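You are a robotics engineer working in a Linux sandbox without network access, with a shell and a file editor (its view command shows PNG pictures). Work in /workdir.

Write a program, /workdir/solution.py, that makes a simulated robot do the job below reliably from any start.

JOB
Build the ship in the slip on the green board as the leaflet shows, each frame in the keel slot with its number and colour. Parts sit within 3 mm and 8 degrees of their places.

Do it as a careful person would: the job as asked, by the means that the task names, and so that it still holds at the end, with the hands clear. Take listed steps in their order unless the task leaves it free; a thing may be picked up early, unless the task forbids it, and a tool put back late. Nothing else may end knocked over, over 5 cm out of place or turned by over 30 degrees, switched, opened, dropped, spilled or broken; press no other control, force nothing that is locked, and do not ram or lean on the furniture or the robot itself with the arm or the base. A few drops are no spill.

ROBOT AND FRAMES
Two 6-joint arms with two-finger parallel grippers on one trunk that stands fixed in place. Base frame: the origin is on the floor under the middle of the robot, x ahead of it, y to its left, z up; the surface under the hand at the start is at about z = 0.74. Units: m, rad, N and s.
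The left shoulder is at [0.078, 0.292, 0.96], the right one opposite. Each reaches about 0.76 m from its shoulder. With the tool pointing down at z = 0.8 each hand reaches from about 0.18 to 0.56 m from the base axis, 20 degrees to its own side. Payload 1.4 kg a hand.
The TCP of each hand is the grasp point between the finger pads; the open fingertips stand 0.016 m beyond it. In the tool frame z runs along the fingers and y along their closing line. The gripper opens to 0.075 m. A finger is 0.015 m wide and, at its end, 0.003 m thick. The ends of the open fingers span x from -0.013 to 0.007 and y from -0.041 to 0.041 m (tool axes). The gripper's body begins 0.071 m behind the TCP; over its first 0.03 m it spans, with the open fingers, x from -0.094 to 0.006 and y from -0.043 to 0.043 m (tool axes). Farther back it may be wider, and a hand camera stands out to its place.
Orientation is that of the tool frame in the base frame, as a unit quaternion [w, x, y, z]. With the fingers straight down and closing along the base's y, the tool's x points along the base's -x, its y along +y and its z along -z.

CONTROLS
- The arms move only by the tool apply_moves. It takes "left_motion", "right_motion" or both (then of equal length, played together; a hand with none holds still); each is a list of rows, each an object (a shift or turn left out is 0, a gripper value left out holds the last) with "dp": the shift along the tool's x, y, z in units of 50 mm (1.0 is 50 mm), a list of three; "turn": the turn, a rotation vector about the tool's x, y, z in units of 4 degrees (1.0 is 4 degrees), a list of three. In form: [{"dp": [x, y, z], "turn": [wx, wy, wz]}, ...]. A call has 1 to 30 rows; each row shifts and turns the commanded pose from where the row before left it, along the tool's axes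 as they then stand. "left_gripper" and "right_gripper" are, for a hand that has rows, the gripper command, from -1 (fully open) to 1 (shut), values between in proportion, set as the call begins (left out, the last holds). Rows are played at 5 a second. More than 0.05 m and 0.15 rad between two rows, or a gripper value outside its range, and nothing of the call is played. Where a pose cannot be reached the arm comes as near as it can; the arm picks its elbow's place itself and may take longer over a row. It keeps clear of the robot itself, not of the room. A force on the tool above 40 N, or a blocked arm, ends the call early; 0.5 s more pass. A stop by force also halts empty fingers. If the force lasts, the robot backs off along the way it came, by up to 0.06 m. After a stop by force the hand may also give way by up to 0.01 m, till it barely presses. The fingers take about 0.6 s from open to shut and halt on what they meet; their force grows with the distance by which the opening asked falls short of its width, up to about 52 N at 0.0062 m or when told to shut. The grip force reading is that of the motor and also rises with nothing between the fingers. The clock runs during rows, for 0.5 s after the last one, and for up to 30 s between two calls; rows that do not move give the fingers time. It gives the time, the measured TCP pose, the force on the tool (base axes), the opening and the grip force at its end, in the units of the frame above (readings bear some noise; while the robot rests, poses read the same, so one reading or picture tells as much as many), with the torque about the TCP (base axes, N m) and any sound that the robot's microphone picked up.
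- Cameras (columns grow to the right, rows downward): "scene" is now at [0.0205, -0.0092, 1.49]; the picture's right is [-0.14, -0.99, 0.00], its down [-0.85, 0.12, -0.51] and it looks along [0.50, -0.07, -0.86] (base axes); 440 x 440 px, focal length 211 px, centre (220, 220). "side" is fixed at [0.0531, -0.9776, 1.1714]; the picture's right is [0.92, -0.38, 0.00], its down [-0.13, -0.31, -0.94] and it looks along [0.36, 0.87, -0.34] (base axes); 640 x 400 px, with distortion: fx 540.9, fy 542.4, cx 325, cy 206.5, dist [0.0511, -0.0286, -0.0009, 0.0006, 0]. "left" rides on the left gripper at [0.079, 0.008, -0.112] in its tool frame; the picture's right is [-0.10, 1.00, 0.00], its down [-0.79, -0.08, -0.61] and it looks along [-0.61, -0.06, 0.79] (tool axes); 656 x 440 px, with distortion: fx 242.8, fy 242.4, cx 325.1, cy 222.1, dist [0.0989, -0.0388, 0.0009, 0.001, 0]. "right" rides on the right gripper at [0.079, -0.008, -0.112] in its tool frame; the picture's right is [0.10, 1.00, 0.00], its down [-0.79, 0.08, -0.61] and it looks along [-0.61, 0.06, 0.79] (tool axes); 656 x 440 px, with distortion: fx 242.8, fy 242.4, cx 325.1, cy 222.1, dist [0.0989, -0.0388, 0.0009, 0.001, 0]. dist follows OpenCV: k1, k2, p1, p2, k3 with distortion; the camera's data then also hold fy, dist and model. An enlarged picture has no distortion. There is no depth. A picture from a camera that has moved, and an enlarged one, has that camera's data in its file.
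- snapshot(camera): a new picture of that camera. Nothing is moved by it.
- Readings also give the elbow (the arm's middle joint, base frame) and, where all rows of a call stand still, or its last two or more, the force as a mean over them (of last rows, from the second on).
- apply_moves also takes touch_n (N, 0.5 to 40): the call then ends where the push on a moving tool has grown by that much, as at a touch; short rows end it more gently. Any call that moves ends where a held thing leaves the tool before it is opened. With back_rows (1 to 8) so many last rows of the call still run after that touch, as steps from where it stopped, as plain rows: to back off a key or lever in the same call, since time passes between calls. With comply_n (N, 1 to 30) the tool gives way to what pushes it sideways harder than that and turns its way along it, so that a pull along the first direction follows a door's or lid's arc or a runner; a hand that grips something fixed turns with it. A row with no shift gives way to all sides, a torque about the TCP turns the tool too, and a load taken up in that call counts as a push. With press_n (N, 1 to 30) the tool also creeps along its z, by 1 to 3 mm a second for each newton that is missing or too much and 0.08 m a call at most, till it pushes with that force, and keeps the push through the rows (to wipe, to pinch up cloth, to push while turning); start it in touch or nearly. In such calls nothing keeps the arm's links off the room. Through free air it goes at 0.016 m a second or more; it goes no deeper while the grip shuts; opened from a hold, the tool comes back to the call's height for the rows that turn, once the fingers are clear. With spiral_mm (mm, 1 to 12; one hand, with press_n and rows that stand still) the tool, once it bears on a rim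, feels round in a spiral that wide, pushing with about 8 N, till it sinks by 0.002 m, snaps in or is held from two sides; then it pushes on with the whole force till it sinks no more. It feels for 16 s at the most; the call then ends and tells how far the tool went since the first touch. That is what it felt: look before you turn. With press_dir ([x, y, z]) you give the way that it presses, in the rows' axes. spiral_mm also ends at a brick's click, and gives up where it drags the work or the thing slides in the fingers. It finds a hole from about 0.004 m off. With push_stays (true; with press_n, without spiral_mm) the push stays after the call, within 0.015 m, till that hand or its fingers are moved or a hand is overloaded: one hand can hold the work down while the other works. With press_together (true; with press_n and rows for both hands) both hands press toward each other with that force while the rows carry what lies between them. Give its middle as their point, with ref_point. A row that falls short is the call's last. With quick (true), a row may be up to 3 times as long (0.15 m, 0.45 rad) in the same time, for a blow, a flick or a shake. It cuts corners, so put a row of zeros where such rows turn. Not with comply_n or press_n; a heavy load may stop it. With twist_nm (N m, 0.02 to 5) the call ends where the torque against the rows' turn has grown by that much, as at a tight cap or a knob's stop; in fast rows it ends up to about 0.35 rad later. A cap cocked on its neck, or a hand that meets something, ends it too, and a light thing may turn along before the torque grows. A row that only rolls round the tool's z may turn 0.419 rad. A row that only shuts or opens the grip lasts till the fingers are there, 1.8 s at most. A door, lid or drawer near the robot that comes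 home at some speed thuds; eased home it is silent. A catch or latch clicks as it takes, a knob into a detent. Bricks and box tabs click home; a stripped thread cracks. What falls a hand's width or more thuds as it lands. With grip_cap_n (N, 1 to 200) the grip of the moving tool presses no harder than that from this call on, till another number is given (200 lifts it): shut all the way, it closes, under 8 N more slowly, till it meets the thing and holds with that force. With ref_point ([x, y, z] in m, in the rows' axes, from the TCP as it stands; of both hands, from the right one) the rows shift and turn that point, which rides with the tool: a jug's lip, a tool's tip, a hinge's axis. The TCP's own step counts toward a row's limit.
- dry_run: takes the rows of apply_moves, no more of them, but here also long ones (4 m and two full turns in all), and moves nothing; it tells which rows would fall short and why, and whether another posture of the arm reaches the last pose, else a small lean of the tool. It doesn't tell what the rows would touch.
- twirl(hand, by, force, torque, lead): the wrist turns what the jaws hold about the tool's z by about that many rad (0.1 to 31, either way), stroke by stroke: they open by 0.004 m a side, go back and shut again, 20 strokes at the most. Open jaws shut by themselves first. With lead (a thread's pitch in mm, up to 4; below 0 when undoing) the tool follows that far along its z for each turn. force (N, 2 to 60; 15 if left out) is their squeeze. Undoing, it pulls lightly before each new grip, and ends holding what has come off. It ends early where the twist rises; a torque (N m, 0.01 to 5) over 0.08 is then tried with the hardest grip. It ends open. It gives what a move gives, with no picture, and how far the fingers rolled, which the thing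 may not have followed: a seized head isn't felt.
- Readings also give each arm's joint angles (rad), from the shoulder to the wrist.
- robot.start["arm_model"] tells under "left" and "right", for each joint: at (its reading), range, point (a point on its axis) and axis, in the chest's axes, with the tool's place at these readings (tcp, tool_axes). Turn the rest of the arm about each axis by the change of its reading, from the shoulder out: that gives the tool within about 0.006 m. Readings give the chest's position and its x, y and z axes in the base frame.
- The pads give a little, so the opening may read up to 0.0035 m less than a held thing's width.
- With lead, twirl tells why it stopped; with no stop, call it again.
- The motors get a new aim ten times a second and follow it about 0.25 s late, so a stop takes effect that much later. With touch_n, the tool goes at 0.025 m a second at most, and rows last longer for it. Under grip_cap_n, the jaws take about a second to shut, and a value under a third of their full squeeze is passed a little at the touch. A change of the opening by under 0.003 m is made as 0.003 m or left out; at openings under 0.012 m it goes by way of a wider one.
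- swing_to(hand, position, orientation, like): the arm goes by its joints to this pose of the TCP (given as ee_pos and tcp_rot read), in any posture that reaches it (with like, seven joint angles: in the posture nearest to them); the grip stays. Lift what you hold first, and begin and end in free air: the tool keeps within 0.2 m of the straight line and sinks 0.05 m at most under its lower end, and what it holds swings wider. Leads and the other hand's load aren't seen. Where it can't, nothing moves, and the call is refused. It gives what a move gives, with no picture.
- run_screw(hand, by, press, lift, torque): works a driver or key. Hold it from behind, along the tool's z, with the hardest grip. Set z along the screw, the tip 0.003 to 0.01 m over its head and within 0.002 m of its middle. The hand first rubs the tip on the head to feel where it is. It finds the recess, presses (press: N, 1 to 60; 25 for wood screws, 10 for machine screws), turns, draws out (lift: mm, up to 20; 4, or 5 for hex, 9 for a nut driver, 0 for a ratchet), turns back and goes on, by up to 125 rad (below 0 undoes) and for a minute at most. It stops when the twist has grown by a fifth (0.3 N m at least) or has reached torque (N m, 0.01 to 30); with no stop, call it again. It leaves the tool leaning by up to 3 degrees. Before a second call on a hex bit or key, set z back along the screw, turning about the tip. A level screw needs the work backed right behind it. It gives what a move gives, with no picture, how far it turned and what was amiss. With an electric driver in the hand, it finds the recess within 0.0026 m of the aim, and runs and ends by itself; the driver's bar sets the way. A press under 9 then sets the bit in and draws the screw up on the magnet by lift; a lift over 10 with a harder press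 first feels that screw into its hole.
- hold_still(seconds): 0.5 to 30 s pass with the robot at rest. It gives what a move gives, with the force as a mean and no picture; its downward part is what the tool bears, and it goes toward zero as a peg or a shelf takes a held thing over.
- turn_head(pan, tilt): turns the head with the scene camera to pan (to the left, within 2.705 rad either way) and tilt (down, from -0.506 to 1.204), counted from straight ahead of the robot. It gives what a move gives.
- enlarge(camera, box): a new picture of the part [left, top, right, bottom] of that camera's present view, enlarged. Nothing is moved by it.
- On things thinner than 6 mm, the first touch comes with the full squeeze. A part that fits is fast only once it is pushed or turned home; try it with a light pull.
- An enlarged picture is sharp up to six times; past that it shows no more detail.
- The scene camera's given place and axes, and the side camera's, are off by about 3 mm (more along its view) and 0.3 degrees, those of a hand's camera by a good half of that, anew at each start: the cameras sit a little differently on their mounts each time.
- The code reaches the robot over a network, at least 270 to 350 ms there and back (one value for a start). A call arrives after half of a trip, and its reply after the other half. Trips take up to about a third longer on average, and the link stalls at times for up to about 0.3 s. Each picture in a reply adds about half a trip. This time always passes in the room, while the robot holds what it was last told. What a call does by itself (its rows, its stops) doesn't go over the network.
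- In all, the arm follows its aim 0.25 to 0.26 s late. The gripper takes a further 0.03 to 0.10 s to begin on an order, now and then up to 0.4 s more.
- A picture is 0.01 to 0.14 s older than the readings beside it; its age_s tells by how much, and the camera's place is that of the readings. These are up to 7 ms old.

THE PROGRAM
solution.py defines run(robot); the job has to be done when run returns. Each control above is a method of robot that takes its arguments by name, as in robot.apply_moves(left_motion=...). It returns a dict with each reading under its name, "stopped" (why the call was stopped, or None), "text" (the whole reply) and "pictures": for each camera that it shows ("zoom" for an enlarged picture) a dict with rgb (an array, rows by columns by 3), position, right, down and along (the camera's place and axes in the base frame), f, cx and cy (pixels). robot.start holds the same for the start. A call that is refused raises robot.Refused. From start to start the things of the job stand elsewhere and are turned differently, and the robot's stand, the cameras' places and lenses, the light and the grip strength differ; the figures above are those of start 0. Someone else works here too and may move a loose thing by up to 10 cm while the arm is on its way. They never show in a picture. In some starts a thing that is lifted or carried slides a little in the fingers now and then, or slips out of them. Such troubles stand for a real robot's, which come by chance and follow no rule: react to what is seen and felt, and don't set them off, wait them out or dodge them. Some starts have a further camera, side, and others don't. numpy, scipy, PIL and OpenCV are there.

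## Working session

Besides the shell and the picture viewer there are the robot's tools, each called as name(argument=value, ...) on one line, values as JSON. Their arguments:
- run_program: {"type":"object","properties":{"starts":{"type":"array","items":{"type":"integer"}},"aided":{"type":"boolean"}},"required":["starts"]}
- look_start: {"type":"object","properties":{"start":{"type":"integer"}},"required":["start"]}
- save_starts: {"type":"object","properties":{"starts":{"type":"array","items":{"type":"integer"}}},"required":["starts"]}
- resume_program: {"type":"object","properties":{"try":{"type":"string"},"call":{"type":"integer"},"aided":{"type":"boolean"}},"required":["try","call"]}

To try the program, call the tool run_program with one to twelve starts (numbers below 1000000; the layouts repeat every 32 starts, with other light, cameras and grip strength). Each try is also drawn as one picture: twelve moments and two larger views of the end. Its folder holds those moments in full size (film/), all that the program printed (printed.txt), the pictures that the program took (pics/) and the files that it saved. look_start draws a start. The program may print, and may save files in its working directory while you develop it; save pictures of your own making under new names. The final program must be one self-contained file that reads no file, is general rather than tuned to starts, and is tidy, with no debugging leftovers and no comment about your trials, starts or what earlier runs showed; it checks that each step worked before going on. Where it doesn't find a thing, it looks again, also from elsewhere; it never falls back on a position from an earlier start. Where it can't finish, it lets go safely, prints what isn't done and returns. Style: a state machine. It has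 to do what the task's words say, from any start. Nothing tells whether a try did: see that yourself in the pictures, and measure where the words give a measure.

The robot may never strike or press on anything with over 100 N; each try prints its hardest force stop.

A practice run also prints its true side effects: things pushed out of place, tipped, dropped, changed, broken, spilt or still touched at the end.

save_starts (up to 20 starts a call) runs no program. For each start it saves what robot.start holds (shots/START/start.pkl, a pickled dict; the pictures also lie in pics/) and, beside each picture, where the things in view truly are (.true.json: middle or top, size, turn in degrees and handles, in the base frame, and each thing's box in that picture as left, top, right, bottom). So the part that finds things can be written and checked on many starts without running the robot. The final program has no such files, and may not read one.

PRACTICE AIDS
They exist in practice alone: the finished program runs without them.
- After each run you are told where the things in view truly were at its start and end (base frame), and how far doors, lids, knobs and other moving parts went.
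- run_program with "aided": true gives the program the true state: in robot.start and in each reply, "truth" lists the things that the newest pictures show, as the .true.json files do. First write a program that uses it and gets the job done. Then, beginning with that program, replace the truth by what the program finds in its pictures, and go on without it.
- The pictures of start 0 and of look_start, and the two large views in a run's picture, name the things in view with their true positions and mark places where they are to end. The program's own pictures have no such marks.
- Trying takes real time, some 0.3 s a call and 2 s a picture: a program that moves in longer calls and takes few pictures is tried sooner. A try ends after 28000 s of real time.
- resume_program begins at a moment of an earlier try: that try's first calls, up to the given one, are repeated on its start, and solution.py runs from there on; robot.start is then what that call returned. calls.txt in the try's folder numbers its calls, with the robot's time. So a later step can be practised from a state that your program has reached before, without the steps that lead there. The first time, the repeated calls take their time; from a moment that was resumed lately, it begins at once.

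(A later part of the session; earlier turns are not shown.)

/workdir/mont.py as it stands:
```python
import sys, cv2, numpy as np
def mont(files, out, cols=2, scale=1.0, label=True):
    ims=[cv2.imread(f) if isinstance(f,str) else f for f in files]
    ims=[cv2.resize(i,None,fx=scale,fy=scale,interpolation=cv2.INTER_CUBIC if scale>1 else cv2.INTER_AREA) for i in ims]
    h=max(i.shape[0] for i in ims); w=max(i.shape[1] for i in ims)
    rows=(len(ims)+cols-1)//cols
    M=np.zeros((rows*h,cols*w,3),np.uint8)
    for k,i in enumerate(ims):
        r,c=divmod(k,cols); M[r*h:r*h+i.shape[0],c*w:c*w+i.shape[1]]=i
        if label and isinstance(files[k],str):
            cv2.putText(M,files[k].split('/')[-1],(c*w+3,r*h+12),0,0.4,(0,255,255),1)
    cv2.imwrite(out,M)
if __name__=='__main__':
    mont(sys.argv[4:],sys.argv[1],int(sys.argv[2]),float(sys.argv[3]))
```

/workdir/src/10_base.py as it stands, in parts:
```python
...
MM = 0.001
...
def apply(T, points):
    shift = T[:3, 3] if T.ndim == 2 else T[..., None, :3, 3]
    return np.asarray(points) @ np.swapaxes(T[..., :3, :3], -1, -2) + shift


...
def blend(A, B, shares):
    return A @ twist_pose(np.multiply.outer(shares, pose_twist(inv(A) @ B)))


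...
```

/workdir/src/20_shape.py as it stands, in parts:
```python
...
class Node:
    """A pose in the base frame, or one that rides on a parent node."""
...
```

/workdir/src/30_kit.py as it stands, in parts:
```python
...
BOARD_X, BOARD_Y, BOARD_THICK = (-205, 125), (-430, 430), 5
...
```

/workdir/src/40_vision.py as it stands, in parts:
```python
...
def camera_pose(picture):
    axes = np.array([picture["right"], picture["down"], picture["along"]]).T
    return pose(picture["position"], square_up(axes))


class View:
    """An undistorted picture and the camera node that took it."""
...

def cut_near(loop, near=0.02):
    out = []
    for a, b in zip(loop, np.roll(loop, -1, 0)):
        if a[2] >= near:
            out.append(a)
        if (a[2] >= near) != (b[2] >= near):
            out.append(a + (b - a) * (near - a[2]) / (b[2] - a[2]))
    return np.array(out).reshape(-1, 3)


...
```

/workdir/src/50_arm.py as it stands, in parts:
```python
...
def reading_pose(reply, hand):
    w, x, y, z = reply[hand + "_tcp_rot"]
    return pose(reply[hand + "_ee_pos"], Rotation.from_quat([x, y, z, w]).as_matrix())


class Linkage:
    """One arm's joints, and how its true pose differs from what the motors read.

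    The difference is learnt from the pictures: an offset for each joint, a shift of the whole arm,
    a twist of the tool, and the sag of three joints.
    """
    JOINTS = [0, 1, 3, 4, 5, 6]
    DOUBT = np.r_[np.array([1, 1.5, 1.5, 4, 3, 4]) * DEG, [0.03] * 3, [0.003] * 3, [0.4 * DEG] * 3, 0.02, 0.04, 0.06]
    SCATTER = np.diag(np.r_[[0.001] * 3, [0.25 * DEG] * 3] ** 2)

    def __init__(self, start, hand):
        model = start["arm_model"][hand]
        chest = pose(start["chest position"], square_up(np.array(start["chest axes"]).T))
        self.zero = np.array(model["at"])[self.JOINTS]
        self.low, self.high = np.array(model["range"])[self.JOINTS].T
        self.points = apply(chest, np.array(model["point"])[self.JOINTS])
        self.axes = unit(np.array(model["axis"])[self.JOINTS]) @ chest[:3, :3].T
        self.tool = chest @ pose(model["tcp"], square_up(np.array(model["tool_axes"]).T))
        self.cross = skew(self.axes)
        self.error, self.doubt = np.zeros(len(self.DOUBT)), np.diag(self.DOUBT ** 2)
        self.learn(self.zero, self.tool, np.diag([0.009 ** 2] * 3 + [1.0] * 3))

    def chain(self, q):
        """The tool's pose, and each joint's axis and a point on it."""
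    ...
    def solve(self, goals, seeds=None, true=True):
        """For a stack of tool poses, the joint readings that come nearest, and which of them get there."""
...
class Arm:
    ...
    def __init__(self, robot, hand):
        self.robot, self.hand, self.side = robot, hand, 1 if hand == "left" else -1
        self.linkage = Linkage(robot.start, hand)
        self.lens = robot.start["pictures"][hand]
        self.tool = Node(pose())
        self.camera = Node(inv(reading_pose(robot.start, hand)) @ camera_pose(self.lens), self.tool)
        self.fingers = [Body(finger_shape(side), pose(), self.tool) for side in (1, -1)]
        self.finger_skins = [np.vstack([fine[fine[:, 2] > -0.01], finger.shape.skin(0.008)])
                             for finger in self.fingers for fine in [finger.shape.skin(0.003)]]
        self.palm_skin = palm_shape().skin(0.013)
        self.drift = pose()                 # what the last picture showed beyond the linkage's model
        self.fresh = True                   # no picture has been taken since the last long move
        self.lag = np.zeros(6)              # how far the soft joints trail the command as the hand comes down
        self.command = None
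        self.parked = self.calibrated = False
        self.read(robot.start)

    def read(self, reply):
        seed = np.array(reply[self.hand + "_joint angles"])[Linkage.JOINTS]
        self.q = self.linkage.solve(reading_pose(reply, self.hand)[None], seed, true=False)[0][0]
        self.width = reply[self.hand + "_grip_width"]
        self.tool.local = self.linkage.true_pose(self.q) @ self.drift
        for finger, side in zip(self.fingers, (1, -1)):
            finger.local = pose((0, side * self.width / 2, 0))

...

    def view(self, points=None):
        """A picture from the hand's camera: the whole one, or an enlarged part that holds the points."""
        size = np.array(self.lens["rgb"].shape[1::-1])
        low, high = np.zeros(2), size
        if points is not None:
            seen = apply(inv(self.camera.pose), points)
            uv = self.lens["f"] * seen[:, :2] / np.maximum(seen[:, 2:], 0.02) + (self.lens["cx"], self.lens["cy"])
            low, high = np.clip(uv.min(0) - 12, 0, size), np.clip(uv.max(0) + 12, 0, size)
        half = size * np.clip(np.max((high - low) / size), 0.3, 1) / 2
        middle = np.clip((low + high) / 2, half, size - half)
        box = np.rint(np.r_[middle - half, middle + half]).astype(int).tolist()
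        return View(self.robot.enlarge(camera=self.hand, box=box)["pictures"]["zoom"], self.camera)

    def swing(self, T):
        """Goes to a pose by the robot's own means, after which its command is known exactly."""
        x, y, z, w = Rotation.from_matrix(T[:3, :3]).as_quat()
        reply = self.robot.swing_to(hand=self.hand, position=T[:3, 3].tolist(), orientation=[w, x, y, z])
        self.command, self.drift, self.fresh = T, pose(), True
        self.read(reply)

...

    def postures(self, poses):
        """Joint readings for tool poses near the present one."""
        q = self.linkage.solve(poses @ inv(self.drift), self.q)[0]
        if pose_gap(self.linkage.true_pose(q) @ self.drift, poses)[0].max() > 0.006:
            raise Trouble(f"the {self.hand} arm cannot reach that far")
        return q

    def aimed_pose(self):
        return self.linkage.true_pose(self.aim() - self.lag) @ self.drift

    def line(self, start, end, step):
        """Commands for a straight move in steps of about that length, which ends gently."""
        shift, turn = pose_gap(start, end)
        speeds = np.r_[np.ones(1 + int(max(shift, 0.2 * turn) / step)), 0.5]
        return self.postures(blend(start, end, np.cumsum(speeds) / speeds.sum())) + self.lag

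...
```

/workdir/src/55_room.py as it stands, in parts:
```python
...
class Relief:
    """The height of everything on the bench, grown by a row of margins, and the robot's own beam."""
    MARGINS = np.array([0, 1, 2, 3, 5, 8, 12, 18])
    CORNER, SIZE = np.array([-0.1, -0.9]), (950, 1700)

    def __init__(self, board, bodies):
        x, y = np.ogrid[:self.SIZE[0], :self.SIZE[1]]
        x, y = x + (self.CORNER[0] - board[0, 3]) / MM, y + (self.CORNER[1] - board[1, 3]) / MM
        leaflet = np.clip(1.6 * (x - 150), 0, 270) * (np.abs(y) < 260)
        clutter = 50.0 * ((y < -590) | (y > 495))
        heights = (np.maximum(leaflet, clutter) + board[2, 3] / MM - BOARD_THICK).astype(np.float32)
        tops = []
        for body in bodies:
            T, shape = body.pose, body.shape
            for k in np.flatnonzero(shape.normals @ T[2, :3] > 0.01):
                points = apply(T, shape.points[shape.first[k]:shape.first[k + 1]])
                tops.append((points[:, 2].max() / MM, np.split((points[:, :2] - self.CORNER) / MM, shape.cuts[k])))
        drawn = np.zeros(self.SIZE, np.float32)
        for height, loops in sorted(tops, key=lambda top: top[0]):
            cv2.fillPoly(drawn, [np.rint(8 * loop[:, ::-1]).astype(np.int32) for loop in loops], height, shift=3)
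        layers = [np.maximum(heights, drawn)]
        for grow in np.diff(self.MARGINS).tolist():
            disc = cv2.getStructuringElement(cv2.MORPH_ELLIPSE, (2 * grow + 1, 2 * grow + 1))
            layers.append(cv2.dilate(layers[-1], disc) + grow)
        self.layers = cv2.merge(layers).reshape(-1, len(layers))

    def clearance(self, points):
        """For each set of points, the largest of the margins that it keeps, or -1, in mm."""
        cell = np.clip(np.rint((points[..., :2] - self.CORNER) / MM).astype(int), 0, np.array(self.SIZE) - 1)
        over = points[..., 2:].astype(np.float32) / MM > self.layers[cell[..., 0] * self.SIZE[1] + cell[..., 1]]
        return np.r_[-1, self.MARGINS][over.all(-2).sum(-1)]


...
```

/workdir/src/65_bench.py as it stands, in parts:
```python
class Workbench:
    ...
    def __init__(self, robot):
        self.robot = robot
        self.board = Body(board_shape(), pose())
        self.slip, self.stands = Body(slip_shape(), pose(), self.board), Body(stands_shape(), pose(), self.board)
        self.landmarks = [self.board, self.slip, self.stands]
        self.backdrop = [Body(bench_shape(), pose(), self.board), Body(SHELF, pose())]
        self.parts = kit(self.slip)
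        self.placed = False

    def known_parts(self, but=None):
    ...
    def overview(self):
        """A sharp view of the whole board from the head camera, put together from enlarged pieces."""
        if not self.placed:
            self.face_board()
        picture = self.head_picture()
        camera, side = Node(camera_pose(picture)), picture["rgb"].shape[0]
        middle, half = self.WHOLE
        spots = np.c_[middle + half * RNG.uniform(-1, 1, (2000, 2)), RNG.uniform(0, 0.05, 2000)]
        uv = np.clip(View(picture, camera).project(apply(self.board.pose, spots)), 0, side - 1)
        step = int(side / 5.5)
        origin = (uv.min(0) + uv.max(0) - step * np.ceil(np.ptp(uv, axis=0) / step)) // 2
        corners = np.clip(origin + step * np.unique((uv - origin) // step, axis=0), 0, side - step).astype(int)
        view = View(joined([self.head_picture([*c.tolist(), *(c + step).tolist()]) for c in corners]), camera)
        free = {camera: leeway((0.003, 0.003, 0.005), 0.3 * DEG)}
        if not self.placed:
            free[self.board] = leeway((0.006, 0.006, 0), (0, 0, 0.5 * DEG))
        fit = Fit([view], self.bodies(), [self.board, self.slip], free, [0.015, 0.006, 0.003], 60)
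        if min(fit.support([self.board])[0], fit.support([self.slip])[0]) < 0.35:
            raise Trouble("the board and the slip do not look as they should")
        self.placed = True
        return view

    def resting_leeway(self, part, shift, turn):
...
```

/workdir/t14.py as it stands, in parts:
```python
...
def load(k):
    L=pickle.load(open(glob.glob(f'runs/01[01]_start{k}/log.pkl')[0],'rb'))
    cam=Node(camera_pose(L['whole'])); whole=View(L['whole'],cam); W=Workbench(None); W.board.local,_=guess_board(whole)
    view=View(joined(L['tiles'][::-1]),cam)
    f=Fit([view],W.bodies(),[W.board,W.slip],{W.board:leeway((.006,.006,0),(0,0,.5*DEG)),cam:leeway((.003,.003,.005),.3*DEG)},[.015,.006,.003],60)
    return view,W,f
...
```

```bash
cd /workdir && python3 mont.py v/a.png 2 1.0 runs/025_start6/f009.jpg runs/025_start6/f028.jpg runs/025_start6/f040.jpg runs/025_start6/f049.jpg; ./lg 025_start6 | grep "^ f0[0-4]" | sed -n 8,45p | cut -c1-200; ls runs/025_start6 | grep -v "^f[0-9]"
```

```text
 f008 tool[0.2 0. 0.1][-0. -0.1 -0.1] lm 0.85/658 | keel 0.64/89 [-0. -0. 0.2][-0.6 0.1 0.2]
 f009 tool[-0.1 -0.1 -0.][-0. 0.1 0.] lm 0.85/663 | keel 0.63/90 [0. -0.1 0.2][-0.6 0. 0.2]
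 f010 tool[0. 0.1 -0.6][0. 0. 0.] lm 0.84/665 | keel 0.66/85 [-0.1 -0.4 0.2][-0.2 0.2 0.1]
 f011 tool[0.6 -0.2 -0.1][0.1 -0. 0.] lm 0.85/668 | keel 0.65/91 [-0.1 -0.3 0.][-0.8 0.1 0.1]
 f012 tool[-0.2 -0.3 -0.][-0.1 -0. -0.2] lm 0.85/666 | keel 0.65/89 [-0.2 -0.5 0.2][-1. 0.2 0.1]
 f013 tool[-0. 0.2 0.3][0. 0.1 0.] lm 0.85/667 | keel 0.61/95 [-0.2 -1.4 0.2][-1.6 0.2 -0.1]
 f014 tool[0. -0.1 -0.2][-0. -0.1 -0.] lm 0.84/674 | keel 0.63/97 [-0. -0.8 0.3][-1.3 0.1 -0.1]
 f015 tool[-0.2 -0. -0.1][0.1 0.1 -0.] lm 0.84/674 | keel 0.58/95 [-0.1 -0.6 0.7][-1.4 0.2 -0.2]
 f016 tool[-0.2 0.2 0.2][-0.1 0. 0.1] lm 0.84/672 | keel 0.57/97 [-0.1 -1.2 0.6][-1.8 0.2 -0.1]
 f017 tool[1.8 -1.4 -1.2][0.1 -0.1 0.1] lm 0.84/678 | keel 0.65/98 [-0.1 -0.6 0.5][-1.4 0.2 -0.]
 f018 tool[0.3 0.5 0.8][-0. 0.2 0.] lm 0.83/679 | keel 0.60/95 [-0. -0.6 0.9][-1.4 0.1 -0.2]
 f019 tool[-0.5 -0.1 0.1][-0.1 -0.1 -0.] lm 0.84/674 | keel 0.60/97 [-0.2 -0.9 0.6][-1.7 0.2 -0.2]
 f020 tool[-0.2 0.4 0.5][-0. 0.1 -0.] lm 0.83/689 | keel 0.52/95 [-0.2 -1.8 0.4][-1.5 0.3 -0.4]
 f021 tool[0.2 -0.3 -0.2][-0. -0.1 0.1] lm 0.82/694 | keel 0.52/93 [-0.1 -1.3 0.3][-1.2 0.1 -0.5]
 f022 tool[1. -0.3 -0.1][0. 0.1 -0.] lm 0.82/688 | keel 0.52/91 [-0. -1.3 0.4][-1.2 0.1 -0.5]
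 f023 tool[-0.5 0.2 0.1][0.1 -0.1 -0.] lm 0.82/691 | keel 0.54/100 [-0.1 -0.9 0.8][-1.5 0.2 -0.5]
 f024 tool[-0.5 0.3 0.][-0.1 0. 0.] lm 0.82/695 | keel 0.51/92 [-0.1 -1.9 0.3][-1.9 0.1 -0.5]
 f025 tool[0.1 0. -0.8][-0. -0. -0.1] lm 0.84/682 | keel 0.52/95 [-0.2 -1.5 0.5][-1.5 0.2 -0.6]
 f026 tool[0.3 -0. 0.4][-0. 0.1 0.2] lm 0.81/693 | keel 0.51/90 [-0.2 -1.3 0.3][-1.3 0.1 -0.6]
 f027 tool[-0.5 0.1 -0.2][0.1 0. -0.1] lm 0.83/691 | keel 0.53/93 [-0.1 -1.5 0.2][-1.5 0.1 -0.6]
 f028 tool[-0.1 -0.1 -0.2][0.1 0. -0.] lm 0.83/684 | keel 0.51/91 [-0.1 -1.4 0.3][-1.4 0.1 -0.6]
 f029 tool[0.7 -0.3 0.2][-0.1 -0.2 0.1] lm 0.83/681 | keel 0.52/92 [-0.1 -1.1 0.6][-1.1 0.1 -0.6]
 f030 tool[0.3 -0.2 0.2][-0. -0. 0.1] lm 0.82/677 | keel 0.54/91 [-0.1 -1.5 0.4][-1.6 0.1 -0.6]
 f031 tool[0.1 0.1 -0.1][0.1 0. 0.1] lm 0.82/683 | keel 0.50/95 [-0.1 -1.2 0.6][-1.3 0.1 -0.6]
 f032 tool[-0.1 0.2 0.2][-0. 0. -0.1] lm 0.81/695 | keel 0.52/92 [-0.1 -1.7 0.4][-1.8 0.2 -0.6]
 f033 tool[-0.1 0.1 -0.4][0. 0.1 0.] lm 0.82/691 | keel 0.55/96 [-0.1 -1.6 0.5][-1.6 0.1 -0.6]
 f034 tool[0.3 -0. -0.2][-0. 0.1 0.1] lm 0.82/680 | keel 0.54/90 [-0.1 -1.6 0.4][-1.7 0.1 -0.6]
 f035 tool[-0. -0.1 0.][0.1 -0. -0.1] lm 0.81/694 | keel 0.53/90 [-0.1 -1.5 0.5][-1.6 0.2 -0.7]
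 f036 tool[-0.2 0.2 0.6][0. -0.1 0.] lm 0.80/707 | keel 0.50/91 [-0.1 -1.4 0.4][-1.6 0.2 -0.7]
 f037 tool[-0.1 0.1 -0.1][-0.1 0. 0.] lm 0.81/703 | keel 0.50/94 [-0.1 -1.2 0.3][-1.4 0.1 -0.7]
 f038 tool[0.1 -0.3 -0.1][0. -0.2 -0.] lm 0.81/687 | keel 0.52/91 [-0.1 -1.4 0.3][-1.6 0.1 -0.7]
 f039 tool[0.3 -0.1 -0.2][0. 0.1 0.] lm 0.80/690 | keel 0.52/95 [-0.1 -1.6 0.5][-1.7 0.1 -0.7]
 f040 tool[-0.1 0.1 0.][0. -0.1 0.] lm 0.81/687 | keel 0.53/93 [-0.1 -1.4 0.4][-1.5 0.1 -0.6]
 f041 tool[-1.1 0.6 -0.][0.1 0.2 -0.] lm 0.82/686 | keel 0.51/93 [-0. -1.5 0.4][-1.8 0. -0.6]
 f042 tool[0.3 0.6 0.2][0. 0. -0.2] lm 0.83/669 | keel 0.46/97 [-0. -1.3 0.3][-1.5 0.1 -0.6]
 f043 tool[-0.7 0.2 -0.7][0. 0. 0.1] lm 0.83/666 | keel 0.47/93 [-0. -1.3 0.4][-1.5 0.1 -0.5]
 f044 tool[0.5 -0. 0.6][0.1 -0. -0.] lm 0.82/666 | keel 0.50/92 [-0.1 -1.3 0.3][-1.5 0.1 -0.4]
 f045 tool[0.1 -0.4 -1.][0. -0. 0.1] lm 0.83/667 | keel 0.47/93 [-0. -1.5 0.5][-1.6 0.1 -0.4]
calls.txt
film
film.png
log.txt
moves.pkl
pics
printed.txt
solution.py
```

View /workdir/v/a.png

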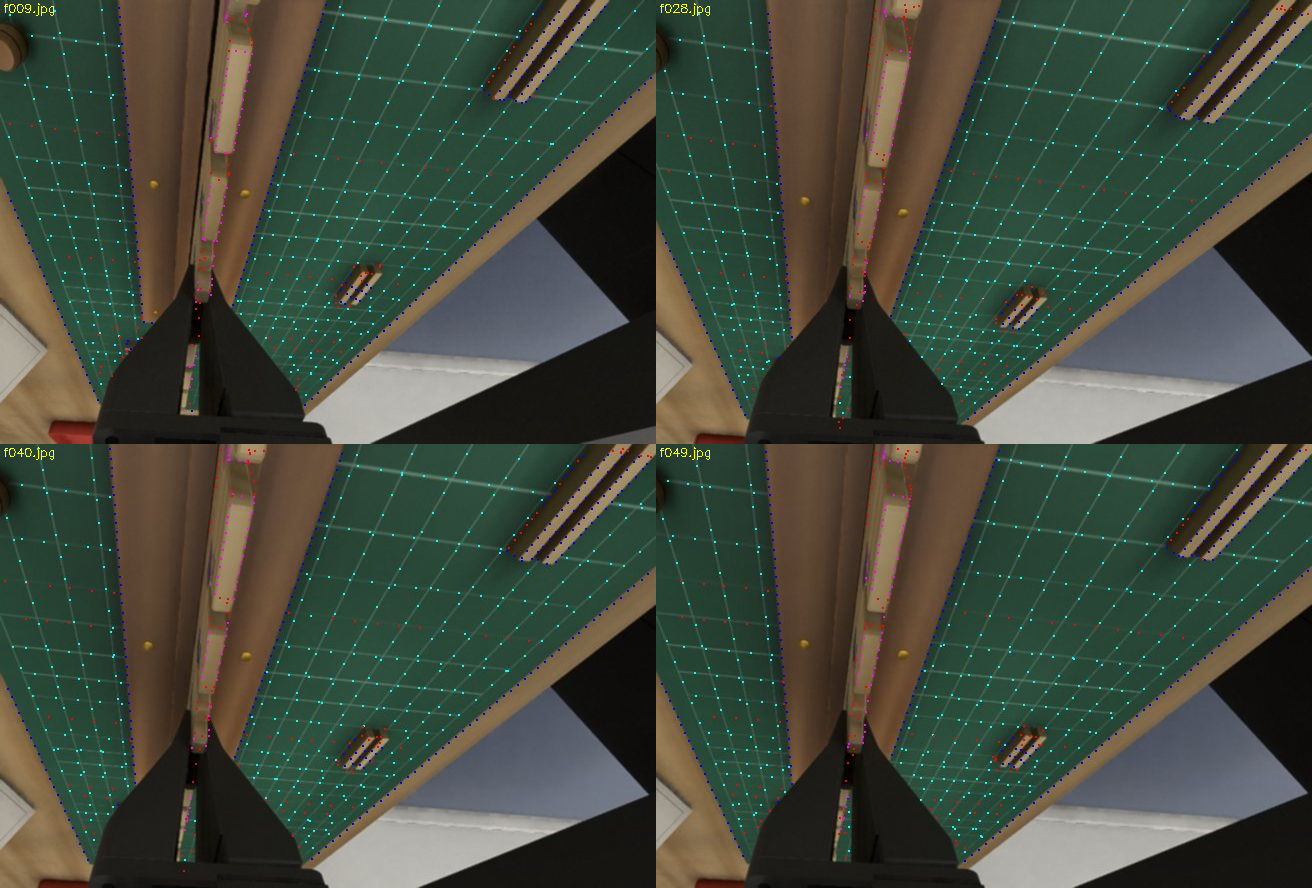

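```bash
cd /workdir && ls runs/025_start6/film; python3 -c "
from PIL import Image
import glob
for f in sorted(glob.glob('runs/025_start6/film/*')): print(f, Image.open(f).size)" | head -20; cat runs/025_start6/printed.txt | tail
```

```text
00_0s.png
01_32s.png
02_61s.png
03_86s.png
04_118s.png
05_140s.png
06_179s.png
07_215s.png
08_276s.png
09_328s.png
10_409s.png
11_458s.png
runs/025_start6/film/00_0s.png (640, 400)
runs/025_start6/film/01_32s.png (640, 400)
runs/025_start6/film/02_61s.png (640, 400)
runs/025_start6/film/03_86s.png (640, 400)
runs/025_start6/film/04_118s.png (640, 400)
runs/025_start6/film/05_140s.png (640, 400)
runs/025_start6/film/06_179s.png (640, 400)
runs/025_start6/film/07_215s.png (640, 400)
runs/025_start6/film/08_276s.png (640, 400)
runs/025_start6/film/09_328s.png (640, 400)
runs/025_start6/film/10_409s.png (640, 400)
runs/025_start6/film/11_458s.png (640, 400)
work_in: the keel does not go in
work_in: the keel does not go in
work_in: the keel does not go in
Not done: keel, frame 1, frame 2, frame 3, frame 4, frame 5, frame 6, frame 7, frame 8, frame 9, aft deck, fore deck, deckhouse, grating, far cask, near cask, capstan, aft mast, fore mast
```

```bash
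cd /workdir && python3 mont.py v/a.png 2 1.0 runs/025_start6/film/05_140s.png runs/025_start6/film/06_179s.png runs/025_start6/film/09_328s.png runs/025_start6/film/11_458s.png
```

```text
(no output)
```

View /workdir/v/a.png

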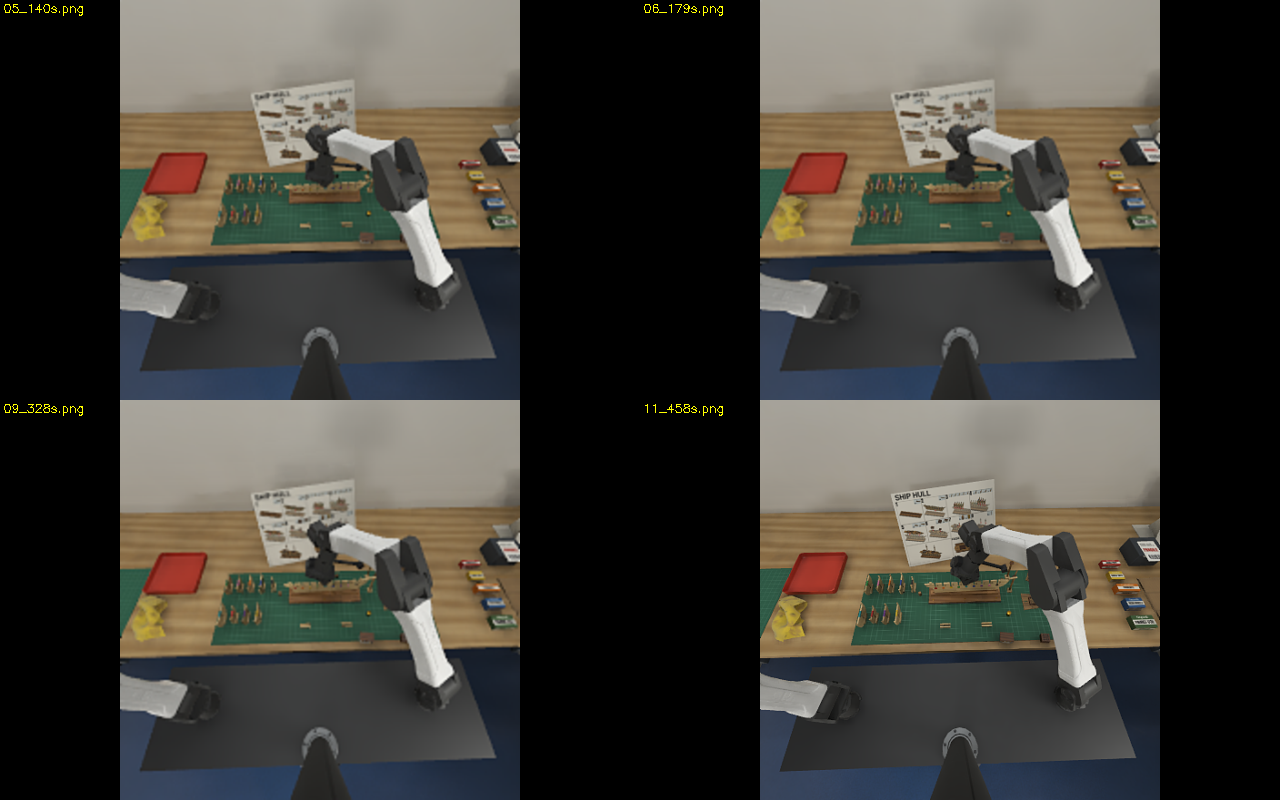

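```bash
cd /workdir && ./lg 025_start0 | awk '/choose fore deck/{f=1} f' | sed -n 1,40p | cut -c1-260
```

```text
[380 t=795 real=1100] choose fore deck
 plan deckhouse right cost 4.4 spot [0. 0. 23.] lean 21 to aft deck [0. 7. 4.]
[380 t=795 real=1100] approach deckhouse
 f161 tool[1.4 -1. -0.5][0.1 0.1 0.1] lm 0.66/212 | aft deck 0.00/0 [0. 0. 0.][0. 0. 0.] | keel 0.00/0 [0. 0. 0.][0. 0. 0.] | deckhouse 0.79/161 [0.8 -1.6 1.6][-1.5 -0.3 0.6]
[382 t=799 real=1104] grasp deckhouse
 f162 tool[-0.6 0.7 0.2][-0.1 0. -0.1] lm 0.59/173 | aft deck 0.00/0 [0. 0. 0.][0. 0. 0.] | keel 0.00/0 [0. 0. 0.][0. 0. 0.] | deckhouse 0.75/159 [-0. 0. 0.3][-0.2 -0.1 0.1]
 f163 tool[-0.4 0.1 0.5][-0. 0.1 -0.1] lm 0.67/261 | aft deck 0.00/0 [0. 0. 0.][0. 0. 0.] | keel 0.00/0 [0. 0. 0.][0. 0. 0.] | deckhouse 0.88/139 [0.1 -0.2 0.2][-0. -0. -0.1]
[387 t=809 real=1112] carry deckhouse
 f164 tool[0.1 1.4 0.4][0.1 0.2 -0.1] lm 0.89/484 | aft deck 0.50/171 [0.2 0. 0.3][0. 0.1 0.] | keel 0.00/0 [0.1 -0.3 -0.][0. 0.1 -0.] | deckhouse 0.83/139 [-0. 0.1 0.][0.1 -0. -0.1]
[389 t=814 real=1119] line_up deckhouse
 f165 tool[0.4 -0.6 -0.1][-0. 0.1 0.1] lm 0.89/433 | aft deck 0.50/177 [0.2 0. 0.2][-0. -0.1 0.] | keel 0.00/0 [0.1 -0.2 -0.1][-0. 0.2 -0.] | deckhouse 0.81/140 [-0.1 0.2 0.1][0.1 -0. -0.1]
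 gate 12.5 f165 [0.1 -1.2 10.8] r[0.2 -0. -0.2] aim [-0.6 -0.4] d [0.1 0. 1.3] F [0.4 0.2 0.5] w 32.9
 f166 tool[0.4 -0. -0.1][0.1 -0.1 0.] lm 0.91/436 | aft deck 0.53/178 [0.1 0. 0.3][-0. -0.1 0.] | keel 0.00/0 [0.1 -0.3 -0.1][-0. 0.1 -0.] | deckhouse 0.80/138 [-0.1 0.1 0.1][0. 0. -0.1]
 gate 12.5 f166 [0.6 -0.1 13.6] r[0.1 0. -0.1] aim [-0.6 -0.4] d [-1.1 -0.6 -1.2] F [0.6 -0.4 -0.1] w 32.9
[393 t=823 real=1131] work_in deckhouse
 gate 12.5 f166 [0.6 -0.1 13.6] r[0.1 0. -0.1] aim [-0.6 -0.4] d [-1.1 -0.6 -1.2] F [0.6 -0.4 -0.1] w 32.9
 f167 tool[-0.9 0.1 -0.2][0. 0. 0.1] lm 0.91/425 | aft deck 0.65/180 [0.2 -0.1 0.2][-0. 0. -0.] | keel 0.00/0 [0.1 -0.3 -0.1][-0. 0.3 -0.] | deckhouse 0.89/114 [-0. 0.4 0.2][0.2 -0. -0.1]
 gate 3.5 f167 [0.4 -0.2 4.1] r[0.2 0.3 -0.1] aim [-0.6 -0.4] d [-1.3 0.3 0.1] F [-2.7 -1.5 -0.6] w 32.9
 f168 tool[0.2 -0.1 0.2][-0. 0.1 -0.1] lm 0.90/411 | aft deck 0.62/196 [0.2 -0.1 0.3][-0. -0. -0.1] | keel 0.00/0 [0.2 -0.2 -0.1][-0. 0.2 -0.] | deckhouse 0.87/111 [-0.1 0.6 0.3][0.2 -0. -0.1]
 gate -2 f168 [0.4 0.1 0.6] r[0.1 0. 0.1] aim [-0.6 -0.4] d [-0.7 -0.9 -2.7] F [-1.2 -0.2 0.7] w 32.9
[397 t=829 real=1147] release deckhouse
[400 t=835 real=1158] check deckhouse
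 f169 tool[0.8 0.6 0.4][-0. 0. 0.] lm 0.90/431 | aft deck 0.59/189 [0.2 -0.2 0.3][0. -0.1 -0.] | keel 0.00/0 [0.1 -0.2 -0.][0. 0.2 -0.] | deckhouse 0.80/135 [-0.7 2.1 2.1][0.8 -0.3 0.3]
 EXC Trouble('the deckhouse sits 2.9 mm and 0.9 degrees off')
[401 t=835 real=1159] recover deckhouse
 EXC Trouble('the right arm cannot reach that far')
[402 t=838 real=1161] recover deckhouse
 EXC Trouble('the right arm cannot reach that far')
[403 t=840 real=1162] recover deckhouse
 EXC Trouble('the right arm cannot reach that far')
[404 t=841 real=1163] recover deckhouse
[406 t=845 real=1165] choose deckhouse
 plan deckhouse right cost 4.4 spot [0. 0. 23.] lean 21 to aft deck [0. 7. 4.]
[406 t=845 real=1165] finish deckhouse
```

```bash
cd /workdir && python3 - <<'P'
import json,glob
d=json.load(open(glob.glob('shots/0/pics/*scene*.true.json')[0]))
d=d['things'] if isinstance(d,dict) and 'things' in d else d
for t in d: print(t['name'],t.get('centre'),t.get('size'),t.get('foot_top_z'),t.get('yaw'),t.get('tilt'))
P
python3 mont.py v/a.png 2 1.0 runs/025_start0/f161.jpg runs/025_start0/f163.jpg runs/025_start0/f168.jpg runs/025_start0/f169.jpg
```

```text
plywood keel [0.33, -0.096, 0.783] [0.352, 0.005, 0.076] [0.745, 0.821] -90.0 0
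number one frame [0.37, 0.269, 0.773] [0.005, 0.058, 0.056] [0.745, 0.801] -90.0 0
number two frame [0.51, 0.223, 0.773] [0.005, 0.071, 0.056] [0.745, 0.801] -90.0 0
number three frame [0.37, 0.177, 0.773] [0.005, 0.08, 0.056] [0.745, 0.801] -90.0 0
number four frame [0.51, 0.315, 0.773] [0.005, 0.086, 0.056] [0.745, 0.801] -90.0 0
number five frame [0.37, 0.315, 0.773] [0.005, 0.09, 0.056] [0.745, 0.801] -90.0 0
number six frame [0.51, 0.177, 0.773] [0.005, 0.083, 0.056] [0.745, 0.801] -90.0 0
number seven frame [0.37, 0.223, 0.773] [0.005, 0.075, 0.056] [0.745, 0.801] -90.0 0
number eight frame [0.51, 0.269, 0.773] [0.005, 0.064, 0.056] [0.745, 0.801] -90.0 0
number nine frame [0.51, 0.131, 0.773] [0.005, 0.046, 0.056] [0.745, 0.801] -90.0 0
aft deck [0.57, -0.399, 0.755] [0.156, 0.078, 0.02] [0.745, 0.765] 16.0 0
fore deck [0.43, -0.398, 0.755] [0.15, 0.078, 0.02] [0.745, 0.765] -90.0 0
white deckhouse [0.275, -0.192, 0.759] [0.05, 0.034, 0.029] [0.745, 0.774] -112.0 0
cargo grating [0.391, -0.271, 0.755] [0.03, 0.03, 0.021] [0.745, 0.766] 133.0 0
brass capstan [0.452, -0.504, 0.756] [0.017, 0.017, 0.022] [0.745, 0.767] -150.0 0
water cask [0.4, 0.13, 0.755] [0.015, 0.015, 0.02] [0.745, 0.765] 150.0 0
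```

View /workdir/v/a.png

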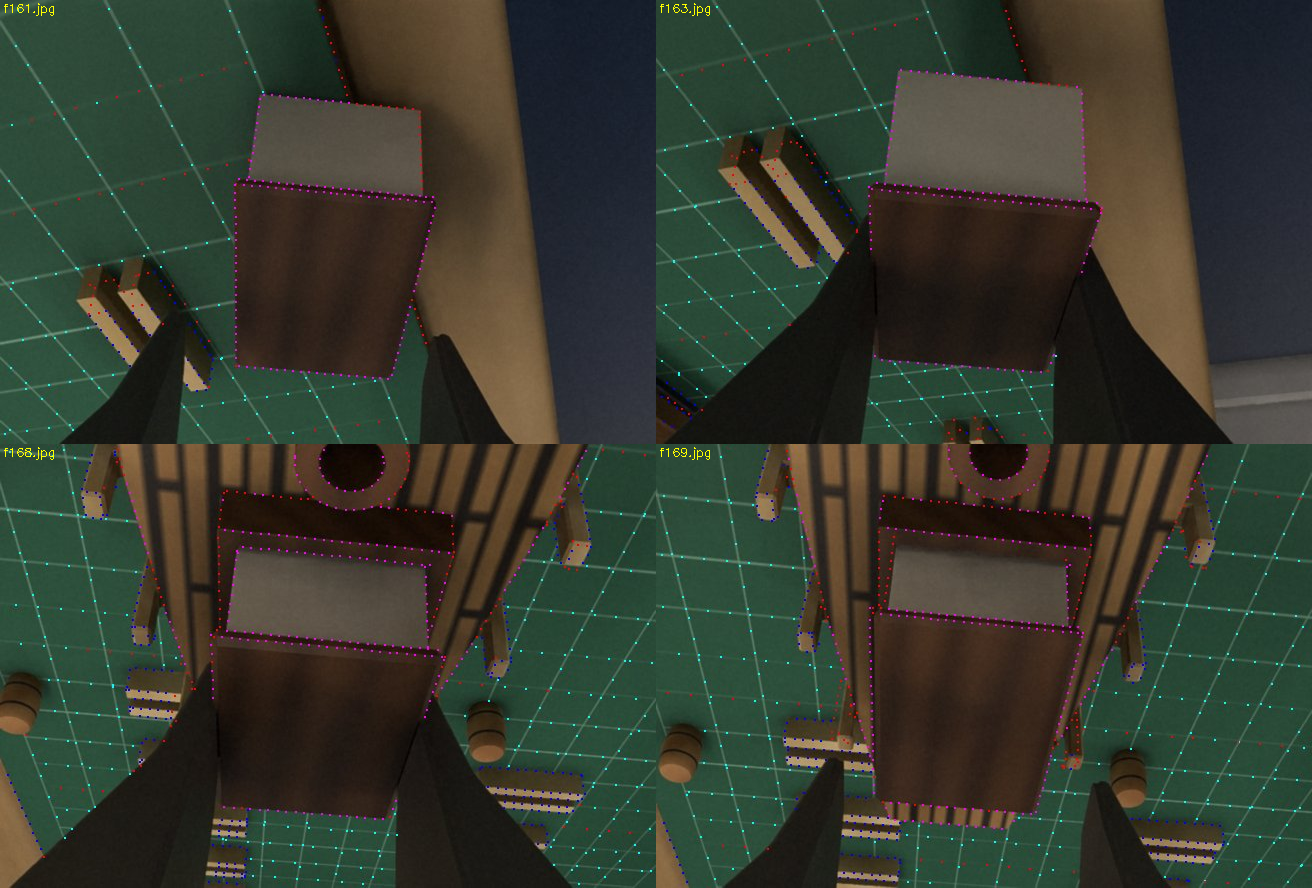

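```bash
cd /workdir && ls runs/025_start0/pics | tail -24 | tr '\n' ' '; python3 - <<'P'
import cv2,glob,numpy as np
fs=sorted(glob.glob('runs/025_start0/pics/*.png'))
a=cv2.imread(fs[-7]); b=cv2.imread(fs[-1])
def g(x): return (255*(x/255.)**0.6).astype(np.uint8)
o=np.vstack([cv2.resize(g(a[40:260,190:490]),None,fx=3,fy=3,interpolation=cv2.INTER_CUBIC),cv2.resize(g(b[40:260,190:490]),None,fx=3,fy=3,interpolation=cv2.INTER_CUBIC)])
cv2.imwrite('v/a.png',o)
P
```

```text
422_zoom.json 422_zoom.png 424_zoom.json 424_zoom.png 429_zoom.json 429_zoom.png 431_zoom.json 431_zoom.png 433_zoom.json 433_zoom.png 436_zoom.json 436_zoom.png 438_zoom.json 438_zoom.png 440_zoom.json 440_zoom.png 442_zoom.json 442_zoom.png 444_zoom.json 444_zoom.png 446_zoom.json 446_zoom.png 451_zoom.json 451_zoom.png 
```

View /workdir/v/a.png

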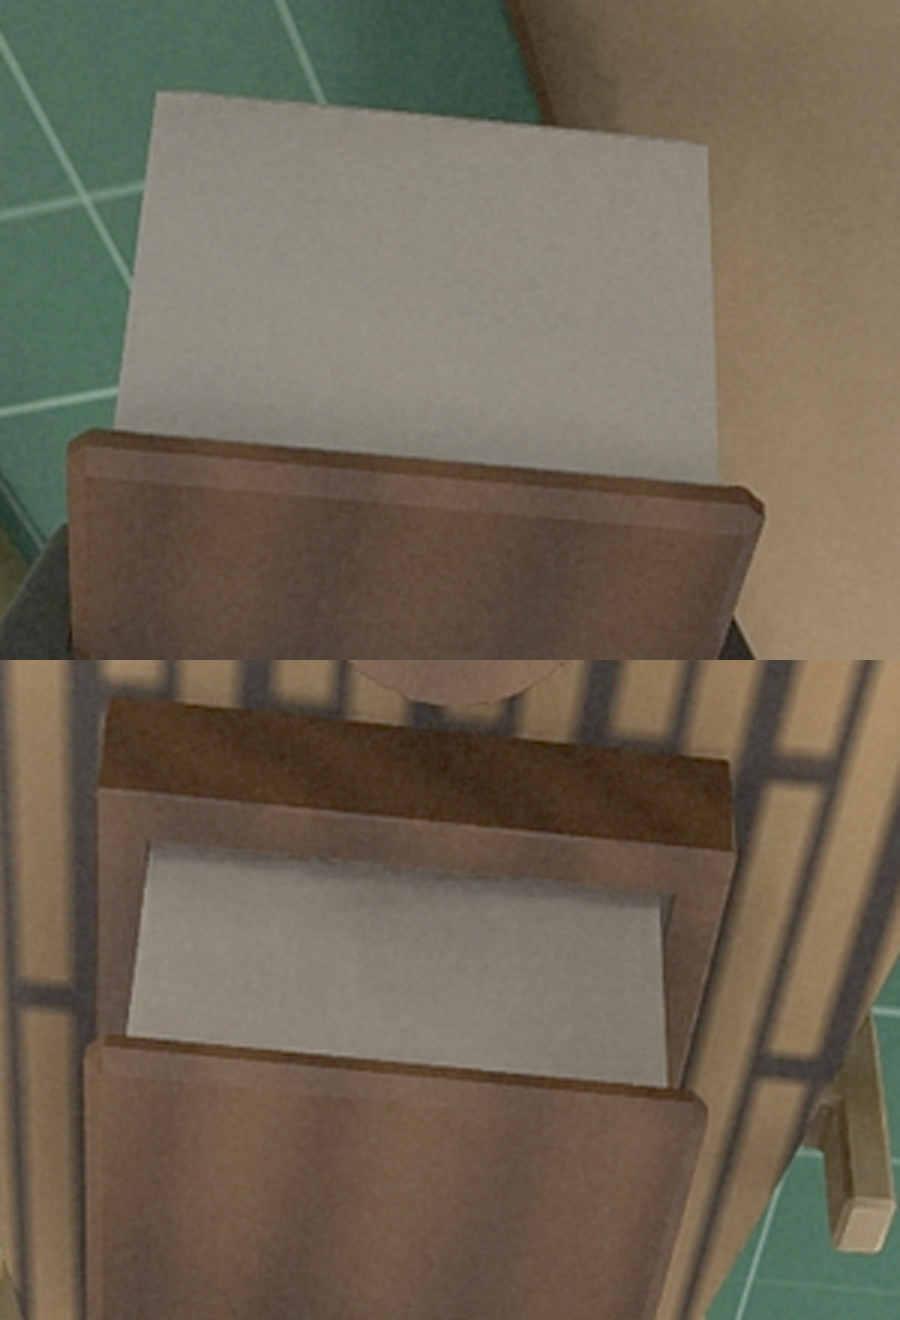

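```bash
cd /workdir && cp -r src v/src_025 && cat t18.py t14.py dev.py | head -120; python3 - <<'P'
import pickle,numpy as np
import importlib.util,sys
exec(open('/workdir/dev.py').read()) if False else None
s=pickle.load(open('shots/0/start.pkl','rb'))
print(s['arm_model']['left']['range'], s['arm_model']['left']['at'])
P
```

```text
from t14 import *
class R: pass
for k in map(int,sys.argv[1:]):
    view,W,f=load(k); W.survey(view); r=R(); r.start=pickle.load(open(f'shots/{k}/start.pkl','rb')); arms=[Arm(r,h) for h in HANDS]; out=[]; t0=time.time()
    for p in W.parts:
        s=p.name.replace('frame ','f')+':'
        try:
            for n in range(3):
                pl=make_plan(W,arms,p); T=p.pose@pl.grip; D=pl.place.host.pose@pl.place.local@pl.grip
                lean=np.degrees(np.arcsin(-pl.grip[2,0]))
                s+=f"{pl.arm.hand[0].upper()}{pl.cost:.0f}/{lean:.0f}"
                p.put(pl.place.host.pose@pl.place.local,pl.place.host)
                if pl.place.host is p.host: break
                s+='>'
        except Trouble as e: s+='FAIL'; p.put(p.host.pose@p.seat,p.host)
        p.found=True; out.append(s)
    print(k,f'{time.time()-t0:.0f}s',' '.join(out),flush=True)
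from dev import *
def truth(k):
    import re
    return {t['name']:t for t in json.load(open(f'shots/{k}/pics/000_scene.true.json'))['things']}
NUM='one two three four five six seven eight nine'.split()
NAMES={'keel':'plywood keel','aft deck':'aft deck','fore deck':'fore deck','deckhouse':'white deckhouse','grating':'cargo grating','capstan':'brass capstan','far cask':'water cask','near cask':'water cask',**{f'frame {i+1}':f'number {n} frame' for i,n in enumerate(NUM)}}
def load(k):
    L=pickle.load(open(glob.glob(f'runs/01[01]_start{k}/log.pkl')[0],'rb'))
    cam=Node(camera_pose(L['whole'])); whole=View(L['whole'],cam); W=Workbench(None); W.board.local,_=guess_board(whole)
    view=View(joined(L['tiles'][::-1]),cam)
    f=Fit([view],W.bodies(),[W.board,W.slip],{W.board:leeway((.006,.006,0),(0,0,.5*DEG)),cam:leeway((.003,.003,.005),.3*DEG)},[.015,.006,.003],60)
    return view,W,f
if __name__=='__main__':
  for k in map(int,sys.argv[1:]):
    t0=time.time(); view,W,f=load(k); tr=truth(k); out=[]
    off=W.board.pose[:3,3]-(np.array(tr['plywood keel']['centre'])+(.14,.01,0)) if 'plywood keel' in tr else np.zeros(3); off[2]=0
    M={}; f0=W.find
    def ff(p,*a,**k): M[p]=f0(p,*a,**k); return M[p]
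    W.find=ff; W.survey(view)
    for p in W.parts:
        m=M[p]; t=tr.get(NAMES.get(p.name)); err=norm(apply(p.pose,p.shape.middle)-t['centre']-off)*1000 if t and 'cask' not in p.name else 0
        if m<1.2 or err>3 or tilt_of(p.pose)>.1: out.append(f"{p.name}:{m:.2f}"+(f'({err:.0f}mm)' if err>3 and m else '')+(f' tilt{tilt_of(p.pose)/DEG:.0f}' if tilt_of(p.pose)>.1 else '')+';')
    print(k,f'{f.support([W.board])[0]:.2f} {f.support([W.slip])[0]:.2f} {time.time()-t0:.0f}s',' '.join(out))
    cv2.imwrite(f'v/s{k}.png',overlay(view,Fit([view],W.bodies(),W.known_parts(),{},[.002])))
import glob, json, pickle, sys, time, os
exec(compile(''.join(open(f).read() for f in sorted(glob.glob('/workdir/src/[0-8]*.py'))),'lib','exec'))
from mont import mont
np.set_printoptions(precision=2,suppress=True,linewidth=200)
def loadpic(f):
    d=json.load(open(f.replace('.png','.json'))); d['rgb']=cv2.imread(f)[:,:,::-1].copy()
    if 'dist' in d:
        K=np.array([[d['f'],0,d['cx']-.5],[0,d['fy'],d['cy']-.5],[0,0,1]]); K2=K.copy(); K2[1,1]=d['f']
        d['rgb']=cv2.undistort(d['rgb'],K,np.array(d['dist']),None,K2)
    return d
def overlay(view,fit,s=1.0,crop=None):
    im=cv2.resize(np.clip(view.rgb,0,255).astype(np.uint8)[:,:,::-1],None,fx=s,fy=s,interpolation=cv2.INTER_CUBIC)
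    for m in fit.marks:
        if m.view is not view: continue
        for p,a in zip(view.project(apply(m.body.pose,m.own)),m.agreement()):
            c=(0,0,255) if a<0.4 else ((255,255,0) if m.printed else (255,0,0))
            x,y=np.rint((p+.5)*s-.5).astype(int); im[max(y,0):y+2,max(x,0):x+2]=c
    if crop: im=im[int(crop[1]*s):int(crop[3]*s),int(crop[0]*s):int(crop[2]*s)]
    return im
def drawn(view,bodies):
    d=Drawing(view,bodies); return np.clip(d.colours[d.face]*view.gain,0,255).astype(np.uint8)[:,:,::-1]
def plot(Y,w=600,h=230):
    Y=np.array(Y); im=np.full((h,w,3),255,np.uint8); lo,hi=Y.min(),Y.max(); f=lambda v:(h-10-(v-lo)/(hi-lo)*(h-20))
    st=10**np.floor(np.log10(hi-lo)); st/=2 if (hi-lo)/st<3 else 1
    for v in np.arange(np.ceil(lo/st)*st,hi,st): cv2.line(im,(0,int(f(v))),(w,int(f(v))),(220,)*3); cv2.putText(im,f'{v:.1f}',(0,int(f(v))),0,.4,(0,0,0))
    for y,c in zip(Y.T,[(0,0,255),(0,160,0),(255,0,0),(0,160,255),(200,0,200),(0,0,0)]):
        cv2.polylines(im,[np.c_[np.linspace(30,w-5,len(y)),f(y)].astype(np.int32)],False,c,1,cv2.LINE_AA)
    return im
[[-2.58309, 3.01942], [-1.53589, 2.05949], [0.0, 0.0], [0.03491, 3.05433], [-1.53589, 1.53589], [0.03491, 3.10669], [-2.05949, 2.05949]] [0.42621, 0.08343, 0.0, 1.64201, 1.41808, 1.56748, 0.42656]
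```

```bash
cd /workdir && python3 - <<'P'
from dev import *
s=pickle.load(open('shots/0/start.pkl','rb'))
L=Linkage(s,'left')
q=np.tile(L.zero,(16,1)); q[:,2]=np.linspace(0.035,1.0,16)
j=L.chain(q)[2]; print(np.c_[q[:,2],1000*norm(j[:,3]-j[:,1],axis=1)].T)
P
timeout 500 python3 t14.py 2 7 | cut -c1-300
```

```text
[[  0.04   0.1    0.16   0.23   0.29   0.36   0.42   0.49   0.55   0.61   0.68   0.74   0.81   0.87   0.94   1.  ]
 [513.51 514.95 515.85 516.22 516.05 515.36 514.12 512.36 510.07 507.25 503.9  500.04 495.65 490.76 485.35 479.45]]
2 0.72 0.81 12s near cask:0.87 tilt90;
7 0.75 0.83 14s deckhouse:0.00; capstan:1.09;
```

```bash
cd /workdir && python3 - <<'P'
import re
def sub(f,a,b,n=1):
    s=open('src/'+f).read(); assert s.count(a)>=1,(f,a); 
    if n==1: assert s.count(a)==1,(f,a,s.count(a))
    open('src/'+f,'w').write(s.replace(a,b))
# --- vision: shared zoom
sub('40_vision.py','''def cut_near(''','''def zoomed(robot, name, camera, points, least):
    """A view from a camera, enlarged to the piece that holds the points, but to no less than a share of the whole."""
    lens = robot.start["pictures"][name]
    size = np.array(lens["rgb"].shape[1::-1])
    low, high = np.zeros(2), size
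    if points is not None:
        seen = apply(inv(camera.pose), points)
        uv = lens["f"] * seen[:, :2] / np.maximum(seen[:, 2:], 0.02) + (lens["cx"], lens["cy"])
        low, high = np.clip(uv.min(0) - 40 * least, 0, size), np.clip(uv.max(0) + 40 * least, 0, size)
    half = size * np.clip(np.max((high - low) / size), least, 1) / 2
    middle = np.clip((low + high) / 2, half, size - half)
    box = np.rint(np.r_[middle - half, middle + half]).astype(int).tolist()
    return View(robot.enlarge(camera=name, box=box)["pictures"]["zoom"], camera)


def cut_near(''')
s=open('src/50_arm.py').read()
a=s.index('    def view(self, points=None):'); b=s.index('    def swing(')
s=s[:a]+'''    def view(self, points=None):
        return zoomed(self.robot, self.hand, self.camera, points, 0.3)

'''+s[b:]
s=s.replace('''        self.lens = robot.start["pictures"][hand]
''','').replace('camera_pose(self.lens)','camera_pose(robot.start["pictures"][hand])')
s=s.replace('''        self.points = apply(chest''','''        self.low[2] = max(self.low[2], self.LEAST_BEND)
        self.points = apply(chest''').replace('''    DOUBT = np.r_''','''    LEAST_BEND = 0.4                        # keeps the elbow from straightening out
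    DOUBT = np.r_''')
a=s.index('    def postures(self, poses):'); b=s.index('    def aimed_pose(')
s=s[:a]+s[b:]
s=s.replace('''        return self.postures(blend(start, end, np.cumsum(speeds) / speeds.sum())) + self.lag''','''        poses = blend(start, end, np.cumsum(speeds) / speeds.sum())
        return self.linkage.solve(poses @ inv(self.drift), self.q)[0] + self.lag''')
s=s.replace('''        self.camera = Node(inv(reading_pose(robot.start, hand)) @ camera_pose(robot.start["pictures"][hand]), self.tool)''','''        mount = inv(reading_pose(robot.start, hand)) @ camera_pose(robot.start["pictures"][hand])
        self.camera = Node(mount, self.tool)''')
open('src/50_arm.py','w').write(s)
# --- relief in tenths of a mm
sub('55_room.py','''    CORNER, SIZE = np.array([-0.1, -0.9]), (950, 1700)
''','''    CORNER, SIZE = np.array([-0.1, -0.9]), (950, 1700)      # the cells are 1 mm wide; heights are in 0.1 mm
''')
sub('55_room.py','''heights = (np.maximum(leaflet, clutter) + board[2, 3] / MM - BOARD_THICK).astype(np.float32)''','''heights = (10 * (np.maximum(leaflet, clutter) + board[2, 3] / MM - BOARD_THICK)).astype(np.int16)''')
sub('55_room.py','''tops.append((points[:, 2].max() / MM, np.split((points[:, :2] - self.CORNER) / MM, shape.cuts[k])))''','''loops = np.split((points[:, :2] - self.CORNER) / MM, shape.cuts[k])
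                tops.append((10 * points[:, 2].max() / MM, loops))''')
sub('55_room.py','drawn = np.zeros(self.SIZE, np.float32)','drawn = np.zeros(self.SIZE, np.int16)')
sub('55_room.py','cv2.dilate(layers[-1], disc) + grow','cv2.dilate(layers[-1], disc) + 10 * grow')
sub('55_room.py','points[..., 2:].astype(np.float32) / MM > self','(10 / MM * points[..., 2:]).astype(np.int16) > self')
# --- bench: keep the head camera
sub('65_bench.py','''        self.placed = False
''','''        self.head = None                    # the head's camera, once it has been fitted to the board
''')
sub('65_bench.py','if not self.placed:','if self.head is None:',2)
sub('65_bench.py','''        self.placed = True
        return view
''','''        self.head = camera
        return view

    def head_view(self, points):
        return zoomed(self.robot, "scene", self.head, points, 0.16)
''')
P
grep -n "placed" src/*.py
```

```text
(no output)
```

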